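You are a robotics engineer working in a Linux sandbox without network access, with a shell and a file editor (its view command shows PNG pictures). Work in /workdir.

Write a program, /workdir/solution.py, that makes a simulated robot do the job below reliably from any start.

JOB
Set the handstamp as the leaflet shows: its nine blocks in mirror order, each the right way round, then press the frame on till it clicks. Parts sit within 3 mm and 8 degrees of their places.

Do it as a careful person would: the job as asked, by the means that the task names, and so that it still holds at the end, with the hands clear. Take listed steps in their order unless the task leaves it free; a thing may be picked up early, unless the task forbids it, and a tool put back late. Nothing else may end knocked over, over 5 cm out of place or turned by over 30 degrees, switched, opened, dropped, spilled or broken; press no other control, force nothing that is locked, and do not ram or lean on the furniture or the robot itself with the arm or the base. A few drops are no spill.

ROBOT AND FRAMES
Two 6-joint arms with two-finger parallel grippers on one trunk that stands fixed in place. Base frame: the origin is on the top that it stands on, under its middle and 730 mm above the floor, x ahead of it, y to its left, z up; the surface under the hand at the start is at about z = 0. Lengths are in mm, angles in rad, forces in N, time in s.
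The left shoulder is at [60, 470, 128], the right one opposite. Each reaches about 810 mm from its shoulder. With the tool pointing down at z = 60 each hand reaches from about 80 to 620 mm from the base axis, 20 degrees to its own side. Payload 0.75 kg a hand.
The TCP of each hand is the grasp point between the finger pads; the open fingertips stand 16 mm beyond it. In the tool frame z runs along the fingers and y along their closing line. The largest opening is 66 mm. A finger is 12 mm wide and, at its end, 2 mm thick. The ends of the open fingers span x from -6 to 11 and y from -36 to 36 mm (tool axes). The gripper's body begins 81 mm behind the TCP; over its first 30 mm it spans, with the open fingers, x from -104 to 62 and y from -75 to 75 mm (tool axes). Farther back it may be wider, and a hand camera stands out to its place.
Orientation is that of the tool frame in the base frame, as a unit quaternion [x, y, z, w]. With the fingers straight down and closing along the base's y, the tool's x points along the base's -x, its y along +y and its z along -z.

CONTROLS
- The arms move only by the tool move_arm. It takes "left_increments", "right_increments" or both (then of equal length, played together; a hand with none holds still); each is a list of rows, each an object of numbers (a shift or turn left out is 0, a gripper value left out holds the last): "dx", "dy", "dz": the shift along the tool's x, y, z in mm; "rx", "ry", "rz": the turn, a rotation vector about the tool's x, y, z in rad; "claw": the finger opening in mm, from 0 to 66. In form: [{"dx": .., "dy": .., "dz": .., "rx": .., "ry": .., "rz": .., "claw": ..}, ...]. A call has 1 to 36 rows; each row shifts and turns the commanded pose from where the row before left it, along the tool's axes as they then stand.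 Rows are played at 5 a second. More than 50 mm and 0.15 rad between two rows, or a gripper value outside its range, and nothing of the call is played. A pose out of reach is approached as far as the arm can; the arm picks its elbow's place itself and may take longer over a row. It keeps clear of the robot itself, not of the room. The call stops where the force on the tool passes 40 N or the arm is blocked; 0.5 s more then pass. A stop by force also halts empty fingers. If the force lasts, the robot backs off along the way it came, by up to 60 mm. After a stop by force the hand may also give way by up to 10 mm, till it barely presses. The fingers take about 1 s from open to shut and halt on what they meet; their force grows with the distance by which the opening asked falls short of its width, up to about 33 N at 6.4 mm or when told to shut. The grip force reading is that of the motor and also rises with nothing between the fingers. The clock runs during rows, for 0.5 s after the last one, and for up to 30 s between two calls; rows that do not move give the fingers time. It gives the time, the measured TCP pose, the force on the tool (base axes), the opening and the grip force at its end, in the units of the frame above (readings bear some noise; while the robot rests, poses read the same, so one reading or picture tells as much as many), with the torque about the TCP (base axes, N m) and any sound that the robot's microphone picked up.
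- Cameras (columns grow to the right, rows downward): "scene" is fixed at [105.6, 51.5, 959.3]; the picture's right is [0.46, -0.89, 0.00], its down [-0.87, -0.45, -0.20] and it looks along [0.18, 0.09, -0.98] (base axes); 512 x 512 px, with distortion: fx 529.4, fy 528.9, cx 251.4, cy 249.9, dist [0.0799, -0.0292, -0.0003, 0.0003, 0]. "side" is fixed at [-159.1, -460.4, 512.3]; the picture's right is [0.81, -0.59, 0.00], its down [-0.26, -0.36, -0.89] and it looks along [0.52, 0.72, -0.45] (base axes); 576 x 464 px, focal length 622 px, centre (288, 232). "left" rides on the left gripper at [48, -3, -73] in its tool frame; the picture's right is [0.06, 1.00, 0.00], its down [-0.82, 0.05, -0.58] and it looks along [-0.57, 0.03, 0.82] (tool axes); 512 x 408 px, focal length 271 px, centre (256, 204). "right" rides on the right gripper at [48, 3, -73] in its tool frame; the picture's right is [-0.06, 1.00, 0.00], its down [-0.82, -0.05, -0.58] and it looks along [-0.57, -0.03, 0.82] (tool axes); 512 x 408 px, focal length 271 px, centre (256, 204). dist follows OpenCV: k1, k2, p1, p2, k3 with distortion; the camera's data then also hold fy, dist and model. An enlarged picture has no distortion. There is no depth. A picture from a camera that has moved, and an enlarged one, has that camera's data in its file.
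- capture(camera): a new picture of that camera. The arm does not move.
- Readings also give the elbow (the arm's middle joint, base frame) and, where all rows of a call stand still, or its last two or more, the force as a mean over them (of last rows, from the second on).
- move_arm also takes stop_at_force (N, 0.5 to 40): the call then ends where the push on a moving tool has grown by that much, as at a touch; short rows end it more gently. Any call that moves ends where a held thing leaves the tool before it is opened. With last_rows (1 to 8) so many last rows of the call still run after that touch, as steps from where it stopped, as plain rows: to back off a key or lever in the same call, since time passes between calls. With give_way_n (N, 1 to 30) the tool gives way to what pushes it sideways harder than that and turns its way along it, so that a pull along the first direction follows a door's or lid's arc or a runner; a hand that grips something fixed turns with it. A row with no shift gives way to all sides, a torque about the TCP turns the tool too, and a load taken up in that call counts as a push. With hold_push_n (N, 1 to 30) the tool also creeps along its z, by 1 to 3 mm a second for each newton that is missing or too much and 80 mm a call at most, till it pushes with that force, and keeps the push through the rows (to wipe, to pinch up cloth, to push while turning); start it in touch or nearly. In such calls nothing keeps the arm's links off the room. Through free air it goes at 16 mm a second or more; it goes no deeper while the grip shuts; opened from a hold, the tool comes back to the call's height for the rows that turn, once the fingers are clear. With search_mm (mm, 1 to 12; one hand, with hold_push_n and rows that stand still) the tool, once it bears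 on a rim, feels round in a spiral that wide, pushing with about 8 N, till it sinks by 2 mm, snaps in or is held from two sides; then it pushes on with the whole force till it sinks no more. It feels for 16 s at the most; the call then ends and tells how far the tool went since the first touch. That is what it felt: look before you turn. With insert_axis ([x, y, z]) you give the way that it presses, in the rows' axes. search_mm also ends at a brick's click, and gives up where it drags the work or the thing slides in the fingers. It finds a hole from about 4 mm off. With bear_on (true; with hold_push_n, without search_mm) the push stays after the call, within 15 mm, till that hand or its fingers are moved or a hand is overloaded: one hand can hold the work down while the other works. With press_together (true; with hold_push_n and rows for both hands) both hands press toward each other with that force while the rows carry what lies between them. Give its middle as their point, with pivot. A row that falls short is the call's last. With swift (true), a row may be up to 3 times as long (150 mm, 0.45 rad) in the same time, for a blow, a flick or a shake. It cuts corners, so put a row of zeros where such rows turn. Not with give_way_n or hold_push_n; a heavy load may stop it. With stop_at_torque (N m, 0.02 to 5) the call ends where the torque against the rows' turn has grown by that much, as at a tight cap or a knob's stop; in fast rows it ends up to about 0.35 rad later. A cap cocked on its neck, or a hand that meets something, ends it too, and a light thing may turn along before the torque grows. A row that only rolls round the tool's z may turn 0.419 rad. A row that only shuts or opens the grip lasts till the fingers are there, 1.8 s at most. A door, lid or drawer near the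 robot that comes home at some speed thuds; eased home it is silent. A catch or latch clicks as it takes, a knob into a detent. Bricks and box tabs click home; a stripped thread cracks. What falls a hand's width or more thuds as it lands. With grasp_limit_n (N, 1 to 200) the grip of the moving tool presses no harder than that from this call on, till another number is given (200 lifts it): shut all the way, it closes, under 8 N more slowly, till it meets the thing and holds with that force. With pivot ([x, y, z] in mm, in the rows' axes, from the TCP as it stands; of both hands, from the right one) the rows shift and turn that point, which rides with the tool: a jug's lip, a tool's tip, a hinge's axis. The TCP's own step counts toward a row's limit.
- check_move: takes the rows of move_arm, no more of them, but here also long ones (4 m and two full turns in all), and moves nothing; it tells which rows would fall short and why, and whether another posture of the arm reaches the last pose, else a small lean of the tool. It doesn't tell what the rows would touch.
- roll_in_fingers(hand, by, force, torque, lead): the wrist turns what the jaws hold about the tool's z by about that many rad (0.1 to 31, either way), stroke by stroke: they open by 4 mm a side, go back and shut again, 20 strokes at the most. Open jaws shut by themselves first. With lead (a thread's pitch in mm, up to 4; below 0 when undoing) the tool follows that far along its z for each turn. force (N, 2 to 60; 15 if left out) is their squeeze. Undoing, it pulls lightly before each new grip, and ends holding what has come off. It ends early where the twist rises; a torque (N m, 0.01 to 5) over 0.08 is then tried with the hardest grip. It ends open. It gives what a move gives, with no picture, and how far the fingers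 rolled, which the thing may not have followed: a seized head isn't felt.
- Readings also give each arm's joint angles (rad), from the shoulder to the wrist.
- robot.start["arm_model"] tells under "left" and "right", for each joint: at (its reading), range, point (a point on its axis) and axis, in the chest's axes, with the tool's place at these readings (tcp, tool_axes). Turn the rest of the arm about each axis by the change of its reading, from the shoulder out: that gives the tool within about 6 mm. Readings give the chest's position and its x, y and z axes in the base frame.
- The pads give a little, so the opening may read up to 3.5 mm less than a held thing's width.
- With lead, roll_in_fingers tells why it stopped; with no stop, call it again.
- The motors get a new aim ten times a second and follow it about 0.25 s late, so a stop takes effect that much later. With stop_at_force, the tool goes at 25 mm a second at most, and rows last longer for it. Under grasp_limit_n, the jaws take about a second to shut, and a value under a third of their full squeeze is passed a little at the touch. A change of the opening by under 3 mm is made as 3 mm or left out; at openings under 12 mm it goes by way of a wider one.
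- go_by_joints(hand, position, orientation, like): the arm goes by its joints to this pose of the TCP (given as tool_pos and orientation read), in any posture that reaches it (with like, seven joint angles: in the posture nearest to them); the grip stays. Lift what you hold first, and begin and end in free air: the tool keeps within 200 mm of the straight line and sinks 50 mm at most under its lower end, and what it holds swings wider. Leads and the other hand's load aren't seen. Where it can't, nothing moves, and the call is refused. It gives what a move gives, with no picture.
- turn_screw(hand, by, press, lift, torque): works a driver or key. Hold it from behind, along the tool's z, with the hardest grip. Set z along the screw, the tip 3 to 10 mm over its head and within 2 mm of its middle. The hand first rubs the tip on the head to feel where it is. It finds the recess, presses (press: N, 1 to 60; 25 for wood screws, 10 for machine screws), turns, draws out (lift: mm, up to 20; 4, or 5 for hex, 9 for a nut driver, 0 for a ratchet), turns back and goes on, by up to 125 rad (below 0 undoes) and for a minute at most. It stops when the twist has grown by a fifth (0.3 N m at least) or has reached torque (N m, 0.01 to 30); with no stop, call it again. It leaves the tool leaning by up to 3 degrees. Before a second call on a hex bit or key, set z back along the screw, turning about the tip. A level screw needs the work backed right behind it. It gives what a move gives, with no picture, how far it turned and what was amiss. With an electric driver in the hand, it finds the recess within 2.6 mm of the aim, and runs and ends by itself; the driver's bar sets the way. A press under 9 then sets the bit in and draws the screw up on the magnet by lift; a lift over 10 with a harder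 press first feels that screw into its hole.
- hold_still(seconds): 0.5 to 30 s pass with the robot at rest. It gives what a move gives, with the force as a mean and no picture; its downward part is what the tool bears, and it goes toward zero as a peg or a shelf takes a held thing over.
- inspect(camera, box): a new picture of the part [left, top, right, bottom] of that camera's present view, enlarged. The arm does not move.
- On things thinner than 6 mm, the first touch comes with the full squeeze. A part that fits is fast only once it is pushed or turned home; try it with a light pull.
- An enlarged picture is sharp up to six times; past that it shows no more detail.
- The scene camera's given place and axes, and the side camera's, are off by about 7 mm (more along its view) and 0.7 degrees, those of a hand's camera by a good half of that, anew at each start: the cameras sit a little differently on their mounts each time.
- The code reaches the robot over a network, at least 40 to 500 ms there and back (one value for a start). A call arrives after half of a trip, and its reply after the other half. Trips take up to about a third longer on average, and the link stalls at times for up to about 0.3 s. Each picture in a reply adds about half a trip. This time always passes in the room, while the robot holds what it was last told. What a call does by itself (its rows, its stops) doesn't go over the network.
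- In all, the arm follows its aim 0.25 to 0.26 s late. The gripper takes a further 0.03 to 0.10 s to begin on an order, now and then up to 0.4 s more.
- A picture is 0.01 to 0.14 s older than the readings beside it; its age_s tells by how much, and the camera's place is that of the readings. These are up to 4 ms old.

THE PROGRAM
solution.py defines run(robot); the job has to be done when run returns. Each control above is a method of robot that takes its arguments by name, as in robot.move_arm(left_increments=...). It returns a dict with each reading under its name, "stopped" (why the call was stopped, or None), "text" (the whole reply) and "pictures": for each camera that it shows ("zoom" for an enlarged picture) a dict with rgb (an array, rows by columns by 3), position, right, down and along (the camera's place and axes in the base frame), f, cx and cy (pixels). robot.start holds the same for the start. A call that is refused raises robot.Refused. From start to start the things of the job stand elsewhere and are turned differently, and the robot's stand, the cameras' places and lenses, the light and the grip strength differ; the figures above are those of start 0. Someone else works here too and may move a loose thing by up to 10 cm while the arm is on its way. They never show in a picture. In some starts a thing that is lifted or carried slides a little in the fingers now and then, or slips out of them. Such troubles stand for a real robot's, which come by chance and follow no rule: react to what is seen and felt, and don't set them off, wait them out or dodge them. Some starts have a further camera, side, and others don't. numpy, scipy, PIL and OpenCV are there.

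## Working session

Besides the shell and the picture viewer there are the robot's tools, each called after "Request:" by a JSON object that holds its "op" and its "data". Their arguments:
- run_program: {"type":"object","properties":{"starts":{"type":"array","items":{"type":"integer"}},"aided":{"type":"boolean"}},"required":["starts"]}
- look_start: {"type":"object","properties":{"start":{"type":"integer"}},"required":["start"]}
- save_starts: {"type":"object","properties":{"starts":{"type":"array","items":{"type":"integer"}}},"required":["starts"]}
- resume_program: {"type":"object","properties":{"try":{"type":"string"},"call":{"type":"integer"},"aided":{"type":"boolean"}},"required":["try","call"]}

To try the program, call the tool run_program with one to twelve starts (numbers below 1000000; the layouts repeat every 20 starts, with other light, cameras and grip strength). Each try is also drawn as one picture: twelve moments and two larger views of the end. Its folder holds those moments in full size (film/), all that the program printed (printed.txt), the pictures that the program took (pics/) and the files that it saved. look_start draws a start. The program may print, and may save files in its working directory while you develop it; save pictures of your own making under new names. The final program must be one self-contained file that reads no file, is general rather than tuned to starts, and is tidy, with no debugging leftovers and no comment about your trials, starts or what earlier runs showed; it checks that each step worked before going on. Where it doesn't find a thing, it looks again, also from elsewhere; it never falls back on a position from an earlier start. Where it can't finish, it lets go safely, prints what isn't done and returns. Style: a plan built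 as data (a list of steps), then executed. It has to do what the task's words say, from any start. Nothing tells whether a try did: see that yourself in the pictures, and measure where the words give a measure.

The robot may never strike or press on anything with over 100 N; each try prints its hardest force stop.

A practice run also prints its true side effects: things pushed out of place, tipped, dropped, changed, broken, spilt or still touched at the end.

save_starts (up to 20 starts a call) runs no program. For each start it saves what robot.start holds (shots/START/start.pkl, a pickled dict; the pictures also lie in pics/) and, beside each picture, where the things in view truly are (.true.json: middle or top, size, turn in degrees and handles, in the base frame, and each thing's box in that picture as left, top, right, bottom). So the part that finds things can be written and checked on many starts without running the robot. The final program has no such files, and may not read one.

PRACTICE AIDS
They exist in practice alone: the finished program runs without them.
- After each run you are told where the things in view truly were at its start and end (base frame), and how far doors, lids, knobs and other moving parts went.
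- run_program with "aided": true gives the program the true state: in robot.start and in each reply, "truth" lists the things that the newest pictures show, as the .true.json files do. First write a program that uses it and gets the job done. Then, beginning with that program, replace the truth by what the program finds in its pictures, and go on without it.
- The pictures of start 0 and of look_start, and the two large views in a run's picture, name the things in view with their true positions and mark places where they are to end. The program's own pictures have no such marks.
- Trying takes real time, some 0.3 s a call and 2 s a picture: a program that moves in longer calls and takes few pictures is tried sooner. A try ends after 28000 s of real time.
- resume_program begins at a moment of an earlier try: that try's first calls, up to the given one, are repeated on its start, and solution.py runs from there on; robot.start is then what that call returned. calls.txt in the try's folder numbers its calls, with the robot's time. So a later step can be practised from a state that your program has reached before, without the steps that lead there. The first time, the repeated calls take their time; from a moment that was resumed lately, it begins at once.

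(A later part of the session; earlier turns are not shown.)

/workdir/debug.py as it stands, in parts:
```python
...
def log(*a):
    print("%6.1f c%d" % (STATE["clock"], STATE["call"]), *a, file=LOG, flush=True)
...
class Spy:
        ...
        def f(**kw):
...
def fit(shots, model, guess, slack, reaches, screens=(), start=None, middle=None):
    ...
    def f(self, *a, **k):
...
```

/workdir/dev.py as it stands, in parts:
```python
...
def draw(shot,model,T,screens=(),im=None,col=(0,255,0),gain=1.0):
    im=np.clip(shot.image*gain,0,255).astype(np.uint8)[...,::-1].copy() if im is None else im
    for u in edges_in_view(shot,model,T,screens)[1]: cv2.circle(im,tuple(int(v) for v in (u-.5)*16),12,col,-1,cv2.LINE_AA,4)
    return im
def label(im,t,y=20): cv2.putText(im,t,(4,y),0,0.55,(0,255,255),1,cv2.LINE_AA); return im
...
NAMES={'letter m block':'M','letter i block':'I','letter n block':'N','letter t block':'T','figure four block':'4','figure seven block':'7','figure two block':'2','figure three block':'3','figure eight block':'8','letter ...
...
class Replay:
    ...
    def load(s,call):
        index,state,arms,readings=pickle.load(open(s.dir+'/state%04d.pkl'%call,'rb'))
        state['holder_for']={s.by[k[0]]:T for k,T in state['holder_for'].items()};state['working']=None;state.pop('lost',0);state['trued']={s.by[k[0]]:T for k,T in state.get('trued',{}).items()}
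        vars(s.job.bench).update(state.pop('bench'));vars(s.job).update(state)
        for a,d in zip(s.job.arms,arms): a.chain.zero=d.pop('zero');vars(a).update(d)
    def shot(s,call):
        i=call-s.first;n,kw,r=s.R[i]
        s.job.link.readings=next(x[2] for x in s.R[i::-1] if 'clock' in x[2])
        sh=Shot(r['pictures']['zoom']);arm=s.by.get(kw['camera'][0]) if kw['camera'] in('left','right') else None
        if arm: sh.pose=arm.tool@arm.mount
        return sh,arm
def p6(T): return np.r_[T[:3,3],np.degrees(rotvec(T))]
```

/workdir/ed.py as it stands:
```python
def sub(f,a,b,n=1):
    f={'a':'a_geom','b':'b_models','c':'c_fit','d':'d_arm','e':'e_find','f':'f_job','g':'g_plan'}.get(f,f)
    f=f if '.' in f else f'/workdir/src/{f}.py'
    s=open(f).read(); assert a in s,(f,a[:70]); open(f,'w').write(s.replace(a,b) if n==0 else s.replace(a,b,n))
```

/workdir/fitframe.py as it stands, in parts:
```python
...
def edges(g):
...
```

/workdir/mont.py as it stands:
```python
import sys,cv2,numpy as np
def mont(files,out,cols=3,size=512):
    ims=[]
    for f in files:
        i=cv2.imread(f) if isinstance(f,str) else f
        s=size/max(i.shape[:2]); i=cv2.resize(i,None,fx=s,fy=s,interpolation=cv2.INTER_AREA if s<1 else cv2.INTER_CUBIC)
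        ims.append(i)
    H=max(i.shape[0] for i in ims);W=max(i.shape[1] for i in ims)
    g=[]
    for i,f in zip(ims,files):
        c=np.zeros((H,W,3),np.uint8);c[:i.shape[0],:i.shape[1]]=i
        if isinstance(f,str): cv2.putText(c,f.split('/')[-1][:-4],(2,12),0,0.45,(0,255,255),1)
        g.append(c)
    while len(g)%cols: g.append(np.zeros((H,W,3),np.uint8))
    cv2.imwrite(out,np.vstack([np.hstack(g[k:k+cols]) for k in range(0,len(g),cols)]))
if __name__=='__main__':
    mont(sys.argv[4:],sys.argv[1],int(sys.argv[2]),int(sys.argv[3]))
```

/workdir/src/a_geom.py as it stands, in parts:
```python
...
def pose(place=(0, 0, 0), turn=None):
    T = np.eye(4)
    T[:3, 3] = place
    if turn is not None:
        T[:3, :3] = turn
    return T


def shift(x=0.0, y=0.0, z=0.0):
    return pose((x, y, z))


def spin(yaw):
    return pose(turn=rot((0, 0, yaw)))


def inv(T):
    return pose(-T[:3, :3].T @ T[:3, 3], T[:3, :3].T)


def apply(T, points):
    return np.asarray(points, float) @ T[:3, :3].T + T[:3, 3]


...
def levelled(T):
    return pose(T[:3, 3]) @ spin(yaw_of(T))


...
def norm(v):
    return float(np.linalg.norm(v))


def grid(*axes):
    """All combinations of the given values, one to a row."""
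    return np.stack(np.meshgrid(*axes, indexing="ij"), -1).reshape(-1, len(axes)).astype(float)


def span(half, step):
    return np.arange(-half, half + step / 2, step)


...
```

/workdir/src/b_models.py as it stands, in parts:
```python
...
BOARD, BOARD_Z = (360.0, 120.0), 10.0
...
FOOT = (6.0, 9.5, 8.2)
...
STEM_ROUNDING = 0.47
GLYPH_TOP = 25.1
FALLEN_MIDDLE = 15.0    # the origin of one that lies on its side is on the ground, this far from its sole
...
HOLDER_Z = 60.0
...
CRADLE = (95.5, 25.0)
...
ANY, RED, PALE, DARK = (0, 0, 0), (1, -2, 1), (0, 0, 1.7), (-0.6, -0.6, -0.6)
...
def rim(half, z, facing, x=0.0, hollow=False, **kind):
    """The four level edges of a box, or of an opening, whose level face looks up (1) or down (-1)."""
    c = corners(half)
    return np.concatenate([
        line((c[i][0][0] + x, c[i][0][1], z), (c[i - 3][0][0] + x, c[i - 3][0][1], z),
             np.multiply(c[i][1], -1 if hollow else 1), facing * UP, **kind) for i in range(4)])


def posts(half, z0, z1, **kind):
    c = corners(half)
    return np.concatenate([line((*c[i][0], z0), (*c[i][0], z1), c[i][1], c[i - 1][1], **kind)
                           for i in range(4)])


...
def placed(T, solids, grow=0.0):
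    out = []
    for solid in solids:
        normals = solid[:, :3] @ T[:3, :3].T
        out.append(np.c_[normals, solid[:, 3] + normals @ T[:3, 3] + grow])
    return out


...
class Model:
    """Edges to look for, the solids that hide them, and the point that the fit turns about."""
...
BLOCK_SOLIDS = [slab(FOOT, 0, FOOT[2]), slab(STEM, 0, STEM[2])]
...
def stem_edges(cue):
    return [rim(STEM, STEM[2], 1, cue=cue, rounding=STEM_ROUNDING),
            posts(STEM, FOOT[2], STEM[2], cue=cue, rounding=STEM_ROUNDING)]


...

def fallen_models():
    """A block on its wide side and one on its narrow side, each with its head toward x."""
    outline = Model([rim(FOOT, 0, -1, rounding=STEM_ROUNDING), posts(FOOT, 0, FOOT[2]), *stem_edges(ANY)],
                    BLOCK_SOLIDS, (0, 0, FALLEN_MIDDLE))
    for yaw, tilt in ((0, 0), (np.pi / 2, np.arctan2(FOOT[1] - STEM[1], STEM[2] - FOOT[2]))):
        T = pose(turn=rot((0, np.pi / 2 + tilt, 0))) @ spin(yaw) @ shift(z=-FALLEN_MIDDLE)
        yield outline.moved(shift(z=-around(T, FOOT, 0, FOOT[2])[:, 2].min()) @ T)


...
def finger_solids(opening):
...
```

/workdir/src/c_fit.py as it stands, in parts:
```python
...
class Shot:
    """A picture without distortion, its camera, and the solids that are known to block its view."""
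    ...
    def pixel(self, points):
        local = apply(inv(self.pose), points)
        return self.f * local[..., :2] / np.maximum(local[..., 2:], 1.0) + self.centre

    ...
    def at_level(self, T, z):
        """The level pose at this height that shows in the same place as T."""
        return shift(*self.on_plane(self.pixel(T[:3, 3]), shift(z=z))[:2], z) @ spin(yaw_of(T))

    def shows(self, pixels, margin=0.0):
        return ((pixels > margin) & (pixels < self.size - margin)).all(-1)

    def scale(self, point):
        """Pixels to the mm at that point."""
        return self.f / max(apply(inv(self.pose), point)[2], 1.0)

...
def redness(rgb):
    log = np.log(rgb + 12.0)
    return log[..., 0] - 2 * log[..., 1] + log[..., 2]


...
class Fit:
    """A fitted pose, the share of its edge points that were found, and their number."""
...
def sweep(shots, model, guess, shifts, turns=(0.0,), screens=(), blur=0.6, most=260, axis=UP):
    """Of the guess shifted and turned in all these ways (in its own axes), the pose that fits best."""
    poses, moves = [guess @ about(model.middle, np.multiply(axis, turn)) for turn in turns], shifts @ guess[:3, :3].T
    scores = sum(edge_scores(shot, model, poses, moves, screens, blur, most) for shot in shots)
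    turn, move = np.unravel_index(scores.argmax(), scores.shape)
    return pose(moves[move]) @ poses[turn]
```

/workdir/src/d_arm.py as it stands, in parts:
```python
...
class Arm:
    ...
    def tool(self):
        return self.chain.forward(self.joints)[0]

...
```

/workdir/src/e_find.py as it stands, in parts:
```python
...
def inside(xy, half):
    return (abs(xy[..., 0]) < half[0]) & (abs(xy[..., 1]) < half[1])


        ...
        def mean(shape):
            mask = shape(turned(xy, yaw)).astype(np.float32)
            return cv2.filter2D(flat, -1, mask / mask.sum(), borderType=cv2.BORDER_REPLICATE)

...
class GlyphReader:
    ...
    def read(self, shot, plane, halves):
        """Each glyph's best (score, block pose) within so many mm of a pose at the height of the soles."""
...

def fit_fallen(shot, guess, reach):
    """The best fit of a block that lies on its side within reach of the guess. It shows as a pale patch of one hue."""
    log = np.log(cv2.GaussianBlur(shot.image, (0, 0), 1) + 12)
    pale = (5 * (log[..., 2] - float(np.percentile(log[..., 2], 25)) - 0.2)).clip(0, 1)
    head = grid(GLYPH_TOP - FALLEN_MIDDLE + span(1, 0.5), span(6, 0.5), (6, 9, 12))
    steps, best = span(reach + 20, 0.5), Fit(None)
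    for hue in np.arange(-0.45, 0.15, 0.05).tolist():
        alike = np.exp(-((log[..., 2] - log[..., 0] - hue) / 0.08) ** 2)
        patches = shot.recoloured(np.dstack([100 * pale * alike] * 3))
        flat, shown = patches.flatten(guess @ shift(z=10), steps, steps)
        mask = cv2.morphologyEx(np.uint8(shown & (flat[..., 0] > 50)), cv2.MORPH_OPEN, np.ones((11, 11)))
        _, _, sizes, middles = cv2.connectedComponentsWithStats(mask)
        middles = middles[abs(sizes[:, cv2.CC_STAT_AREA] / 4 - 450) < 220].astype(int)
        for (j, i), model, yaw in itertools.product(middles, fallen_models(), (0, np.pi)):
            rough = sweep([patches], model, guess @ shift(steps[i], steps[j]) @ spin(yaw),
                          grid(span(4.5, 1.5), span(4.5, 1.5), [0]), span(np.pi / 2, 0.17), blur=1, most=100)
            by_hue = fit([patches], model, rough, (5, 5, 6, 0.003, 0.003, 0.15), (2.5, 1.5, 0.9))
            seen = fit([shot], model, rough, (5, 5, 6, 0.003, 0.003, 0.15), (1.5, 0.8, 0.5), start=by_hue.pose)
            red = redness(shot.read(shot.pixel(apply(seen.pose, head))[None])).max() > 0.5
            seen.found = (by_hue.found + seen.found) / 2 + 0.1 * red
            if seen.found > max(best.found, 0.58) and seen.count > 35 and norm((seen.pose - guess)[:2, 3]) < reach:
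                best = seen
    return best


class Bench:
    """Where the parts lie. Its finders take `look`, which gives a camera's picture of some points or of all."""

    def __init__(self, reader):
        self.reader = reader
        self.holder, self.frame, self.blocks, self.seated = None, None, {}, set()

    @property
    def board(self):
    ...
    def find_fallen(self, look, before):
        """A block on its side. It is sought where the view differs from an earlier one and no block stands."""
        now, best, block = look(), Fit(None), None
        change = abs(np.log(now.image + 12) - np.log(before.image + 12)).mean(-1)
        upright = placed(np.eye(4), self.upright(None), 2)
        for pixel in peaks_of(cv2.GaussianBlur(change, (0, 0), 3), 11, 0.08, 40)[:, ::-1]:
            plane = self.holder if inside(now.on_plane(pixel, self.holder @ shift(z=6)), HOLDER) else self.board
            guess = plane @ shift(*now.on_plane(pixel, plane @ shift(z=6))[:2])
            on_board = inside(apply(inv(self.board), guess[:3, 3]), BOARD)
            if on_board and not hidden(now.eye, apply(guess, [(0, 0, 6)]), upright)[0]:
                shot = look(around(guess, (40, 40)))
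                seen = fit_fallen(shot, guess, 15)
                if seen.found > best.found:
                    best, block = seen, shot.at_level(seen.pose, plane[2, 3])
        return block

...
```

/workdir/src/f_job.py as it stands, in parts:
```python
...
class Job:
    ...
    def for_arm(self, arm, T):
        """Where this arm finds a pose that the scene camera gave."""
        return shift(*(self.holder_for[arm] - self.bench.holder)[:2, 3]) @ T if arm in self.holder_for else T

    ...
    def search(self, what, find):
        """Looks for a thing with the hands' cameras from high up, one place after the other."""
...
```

View /workdir/v/a.png

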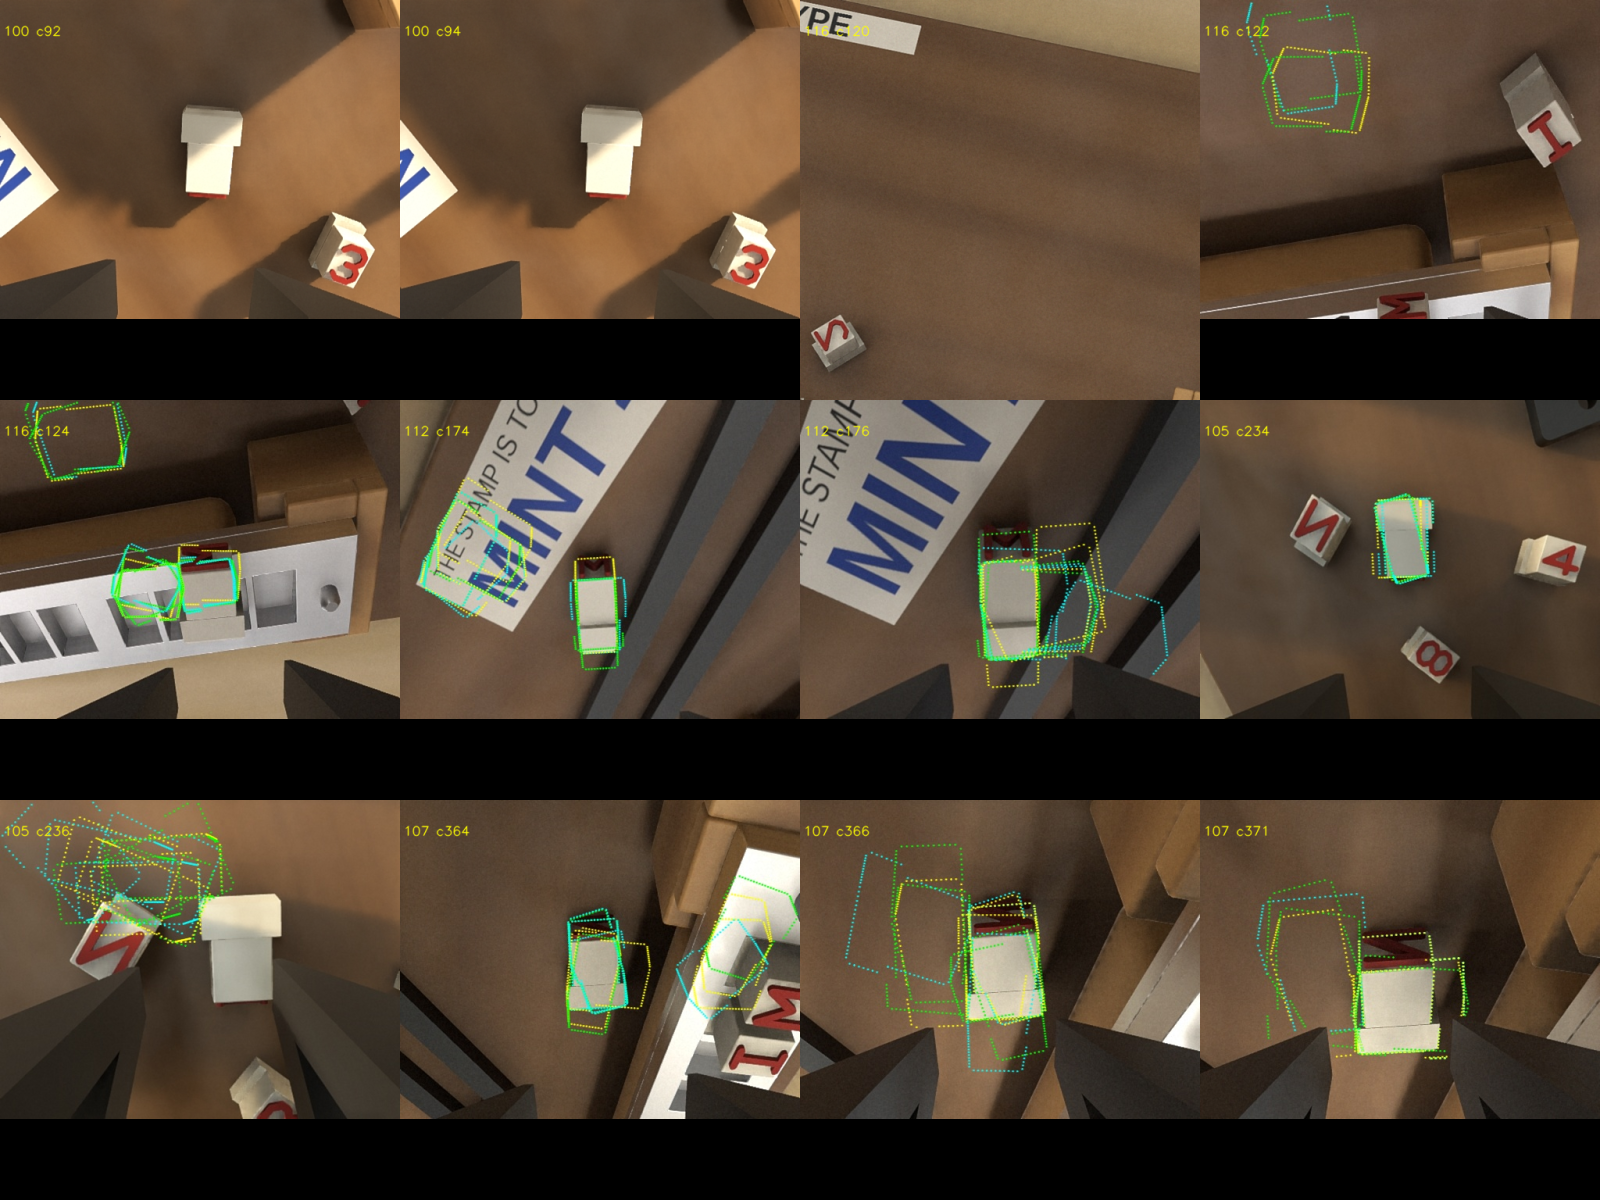

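```bash
cd /workdir && cat > t_fd.py <<'EOF'
# pictures of fallen blocks: hand sequences with their first guess, and scene groups
from dev import *
import re
seqs=[];scenes=[]
def pack(s): s=copy.copy(s);s.image=s.image.astype(np.uint8);return vars(s)
for d in sorted(glob.glob('runs/028_start10[125]')+glob.glob('runs/029*')+glob.glob('runs/03[0-9]*')):
    run=d[5:];L=open(d+'/log.txt').read().split('\n')
    if not any('DROP' in l for l in L): continue
    RP=Replay(run);R=RP.R
    states=sorted(int(f[-8:-4]) for f in glob.glob(d+'/state*.pkl'))
    wholes=[i for i,(n,kw,r) in enumerate(R) if n=='inspect' and kw['camera']=='scene' and kw['box'][2]-kw['box'][0]>500]
    truth={};T_at={}
    for i,(n,kw,r) in enumerate(R):
        for t in r.get('truth') or (): truth[t['name']]=t
        T_at[i]={NAMES[k]:np.array(t['centre']) for k,t in truth.items() if k in NAMES and t.get('tilt',0)>30}
    vec=lambda l:np.array(re.search(r'\[(.*?)\]',l).group(1).split(),float)
    seen=set();cur=None
    for l in L:
        w=l.split()
        if len(w)<3: continue
        c=int(w[1][1:]) if w[1][0]=='c' and w[1][1:].isdigit() else 0
        if '> find_fallen' in l: a=c
        elif w[2]=='find_fallen':
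            if 'None' not in l: v=vec(l);guess=pose(v[:3])@spin(np.radians(v[5]))
            key=str(T_at[a])
            if R[a+1][1].get('camera')=='scene' and key not in seen:
                seen.add(key);RP.load(max(s for s in states if s<=a));st=max(s for s in states if s<=a)
                calls=[i for i in range(max(a-20,1),c+1) if R[i][0]=='inspect' and R[i][1]['camera']=='scene' and i not in wholes]
                scenes.append(dict(run=run,call=a,bench={k:v for k,v in vars(RP.job.bench).items() if k!='reader'},now=pack(RP.shot(max(x for x in wholes if x<=c))[0]),before=pack(RP.shot(wholes[0])[0]),shots=[pack(RP.shot(i)[0]) for i in calls],truth=T_at[a]))
        elif w[2]=='free_spot' and 'fallen' in l: v=vec(l);spot=shift(v[0],v[1],10)@spin(np.radians(v[2]))
        elif '> put_down' in l and cur: guess=spot
        elif '> pick' in l and 'fallen' in l:
            RP.load(max(s for s in states if s<=c));arm=RP.by[w[4]];key=(str(T_at[c]),w[4])
            cur=dict(run=run,guess=RP.job.for_arm(arm,guess),shots=[],calls=[],truth=T_at[c])
            if key not in seen and any(norm(t[:2]-guess[:2,3])<45 for t in T_at[c].values()): seen.add(key);seqs.append(cur)
        elif 'sight_fallen' in l:
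            s,arm=RP.shot(c);s.screens=placed(arm.tool,finger_solids(arm.opening),0.7);cur['shots'].append(pack(s));cur['calls'].append((c,arm.tool[2,3]>125))
pickle.dump((seqs,scenes),open('hc/fallen.pkl','wb'));print(len(seqs),sum(len(s['shots']) for s in seqs),len(scenes))
EOF
python3 t_fd.py
python3 - <<'EOF'
from ed import sub
s=open('/workdir/src/e_find.py').read()
a=s.index('def fit_fallen');b=s.index('class Bench')
s=s[:a]+'''def fit_fallen(shot, guess, reach, yaws):
    """The best fit of a block that lies on its side within reach of the guess, turned by about one of these yaws."""
    ends = grid((GLYPH_TOP - 0.7, 2), span(1, 0.5), span(5, 0.5), (4, 7, 10))
    ends = np.c_[ends[:, 0] + ends[:, 1] - FALLEN_MIDDLE, ends[:, 2:]].reshape(2, -1, 3)
    fits = []
    for model, yaw in itertools.product(fallen_models(PALE if guess[2, 3] < HOLDER_Z - 20 else ANY), yaws):
        rough = sweep([shot], model, guess @ spin(yaw), grid(span(reach, 1.25), span(reach, 1.25), [0]),
                      span(0.3, 0.1), blur=0.8, most=100)
        seen = fit([shot], model, rough, (5, 5, 6, 0.003, 0.003, 0.15), (2, 1.3, 0.8, 0.5))
        head, foot = np.percentile(redness(shot.read(shot.pixel(apply(seen.pose, ends)))), 95, axis=1) > 0.5
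        fits.append(Fit(seen.pose, seen.found * (seen.count > 35) + 0.1 * head - 0.2 * foot))
    return max(fits, key=lambda f: f.found)


'''+s[b:]
open('/workdir/src/e_find.py','w').write(s)
sub('e','''                seen = fit_fallen(shot, guess, 15)
                if seen.found > best.found:
                    best, block = seen, shot.at_level(seen.pose, plane[2, 3])
''','''                seen = fit_fallen(shot, guess, 12.5, np.arange(10) * np.pi / 5)
                if seen.found > best.found:
                    best, block = seen, shot.at_level(seen.pose, BOARD_Z)
                    if inside(apply(inv(self.holder), block[:3, 3]), np.add(CRADLE, 2)):
                        block = shot.at_level(seen.pose, HOLDER_Z)
''')
sub('e','now, best, block = look(), Fit(None), None','now, best, block = look(), Fit(None, 0.6), None')
sub('b','def fallen_models():','def fallen_models(cue):')
sub('b','''    outline = Model([rim(FOOT, 0, -1, rounding=STEM_ROUNDING), posts(FOOT, 0, FOOT[2]), *stem_edges(ANY)],
                    BLOCK_SOLIDS, (0, 0, FALLEN_MIDDLE))
''','''    edges = [rim(FOOT, 0, -1, cue=cue, rounding=STEM_ROUNDING), posts(FOOT, 0, FOOT[2], cue=cue), *stem_edges(cue)]
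    outline = Model(edges, BLOCK_SOLIDS, (0, 0, FALLEN_MIDDLE))
    outline.edges["crease"] = 0.7
''')
EOF
cat > t_fi.py <<'EOF'
import dev
from dev import *
import time
seqs,scenes=pickle.load(open('hc/fallen.pkl','rb'));ims=[]
def mk(d):
    s=Shot.__new__(Shot);vars(s).update(d);s.image=s.image.astype(np.float32);return s
def crop(s,F,t,cue=ANY):
    m=max(fallen_models(cue),key=lambda m:fit([s],m,F.pose,(.01,)*3+(.001,)*3,(0.5,)).found)
    im=draw(s,m,F.pose);c=apply(F.pose,(0,0,6));u=s.pixel(c).astype(int).clip(0,s.size);h=int(28*s.scale(c))
    ims.append(label(cv2.resize(np.pad(im,((h,h),(h,h),(0,0)))[u[1]:u[1]+2*h,u[0]:u[0]+2*h],(200,200)),t))
if 'hand' in sys.argv:
  for q in seqs:
    g=q['guess']
    if q['run']=='029_start116': g=g@shift(z=50);g[:2,3]+=(-9.6,5.6)
    for (c,high),d in list(zip(q['calls'],q['shots']))[:4]:
        s=mk(d);t=time.time();F=fit_fallen(s,levelled(g),25 if high else 10,(0,np.pi) if high else (0,))
        print(q['run'],c,'%.2f'%F.found,p6(inv(g)@F.pose)[[0,1,2,5]],'%.1fs'%(time.time()-t));crop(s,F,'%s %d %.2f'%(q['run'][-3:],c,F.found))
        if F.found>0.6: g=F.pose
  mont(ims,'v/a.png',10,170)
else:
  _f=dev.fit_fallen
  def ff(sh,g,*a):
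    F=_f(sh,g,*a);got.append((F,sh));return F
  dev.fit_fallen=ff
  for q in scenes:
    b=Bench(None);vars(b).update(q['bench']);shots=[mk(d) for d in q['shots']];got=[]
    def look(p=None):
        if p is None: return mk(q['now'])
        return max(shots,key=lambda s:s.shows(s.pixel(p*.7+.3*p.mean(0))).sum()+1e-4*s.f/100)
    t=time.time();T=b.find_fallen(look,mk(q['before']));got.sort(key=lambda x:-x[0].found)
    print(q['run'],q['call'],None if T is None else p6(T)[[0,1,2,5]].round(),q['truth'],[round(float(F.found),2) for F,_ in got],'%.1fs'%(time.time()-t),flush=True)
    for F,s in got[:2]: crop(s,F,'%s %d %.2f'%(q['run'][-3:],q['call'],F.found))
  mont(ims,'v/b.png',8,200)
EOF
(OMP_NUM_THREADS=1 python3 t_fi.py hand > /tmp/h.txt &  OMP_NUM_THREADS=1 python3 t_fi.py scene; wait); awk '{printf "%s/%s:%s ", substr($1,10),$2,$3}' /tmp/h.txt; tail -2 /tmp/h.txt
```

```text
19 75 17
028_start101 110 [408. -19.  10. -34.] {'M': array([395., -13.,  16.])} [0.84, 0.47, 0.0] 3.4s
028_start102 82 [350. 303.  10.  18.] {'M': array([333., 295.,  16.])} [0.91, 0.0] 2.2s
028_start102 472 [230.  22.  60.   0.] {'N': array([105.,  14.,   9.])} [0.69, 0.65, 0.65, 0.64, 0.62, 0.62, 0.61, 0.32, 0.0, 0.0, 0.0] 11.2s
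028_start105 81 [ 285.  236.   10. -152.] {'M': array([307., 252.,  16.])} [0.8, 0.0] 2.1s
028_start105 233 [ 230. -172.   10. -132.] {'I': array([ 249., -152.,   16.])} [0.9, 0.33, 0.27, 0.25, 0.25] 5.1s
028_start105 362 [ 330. -232.   10.  -86.] {'I': array([ 346., -212.,   16.])} [0.77, 0.37, 0.3, 0.0, 0.0] 5.0s
029_start100 82 [363. 194.  10.  51.] {'M': array([352., 190.,  16.])} [0.95, 0.58, 0.56, 0.47, 0.45, 0.44, 0.27] 7.1s
029_start101 111 None {'M': array([473.,   0.,   6.])} [0.0] 1.0s
029_start105 79 [227. 248.  10. -18.] {'M': array([244., 264.,  16.])} [0.81, 0.0, 0.0] 2.8s
029_start105 225 [ 233. -161.   10. -108.] {'I': array([ 251., -142.,   16.])} [0.6, 0.27, 0.0, 0.0, 0.0] 5.3s
029_start107 82 [357. 133.  10.  15.] {'M': array([346., 134.,  16.])} [0.78, 0.29] 2.0s
029_start107 209 [ 249. -208.   10.   24.] {'I': array([ 237., -210.,   19.])} [0.73, 0.35, 0.3] 3.1s
029_start107 352 [266. -42.  10. -76.] {'N': array([256., -39.,  16.])} [0.62, 0.61, 0.6, 0.54, 0.43, 0.4, 0.3, 0.3, 0.29] 9.4s
029_start107 429 [205. -52.  60.  -2.] {'N': array([239., -33.,  16.])} [0.69, 0.69, 0.63, 0.6, 0.58, 0.55, 0.53, 0.49, 0.49, 0.48, 0.42, 0.42, 0.38, 0.36, 0.36, 0.34, 0.33, 0.3, 0.27] 20.2s
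029_start112 83 [351.  -2.  10. -53.] {'M': array([339., -12.,  19.])} [0.61, 0.0] 2.2s
029_start112 202 [358.  12.  10. -31.] {'M': array([345.,   1.,  19.])} [0.62, 0.42, 0.38, 0.33, 0.32, 0.32, 0.32, 0.31, 0.0] 10.2s
029_start116 117 [277. -53.  60.  -3.] {'M': array([280., -55.,  67.])} [0.74, 0.32] 2.2s
101/124:0.81 101/126:0.86 101/131:0.87 101/152:0.93 101/154:0.92 101/158:1.01 102/211:0.78 102/213:0.64 102/217:0.73 102/274:0.95 102/276:0.93 102/279:0.91 105/95:0.98 105/97:0.83 105/100:0.73 105/103:0.69 105/121:0.87 105/123:1.08 105/126:0.94 105/129:0.90 105/277:0.94 105/279:0.98 105/282:1.05 105/285:0.96 105/306:0.92 105/308:0.92 105/311:1.00 105/314:1.01 100/92:0.95 100/94:0.93 100/96:0.87 105/85:0.75 105/87:0.59 105/90:1.02 105/93:1.02 105/114:0.90 105/116:0.96 105/119:0.88 105/234:0.90 105/236:0.84 107/87:0.93 107/89:0.95 107/92:0.94 107/111:1.06 107/113:0.83 107/116:0.82 107/215:0.84 107/217:0.68 107/220:0.71 107/223:0.67 107/244:0.91 107/246:1.10 107/249:1.08 107/364:0.87 107/366:0.91 107/371:0.95 107/375:0.93 112/174:0.86 112/176:1.06 112/179:0.56 112/184:0.31 116/122:0.67 116/124:0.95 116/126:0.82 029_start116 124 0.95 [-0.28 -0.3   3.41 -1.78] 0.7s
029_start116 126 0.82 [  11.24  -15.3     6.05 -174.54] 0.2s
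```

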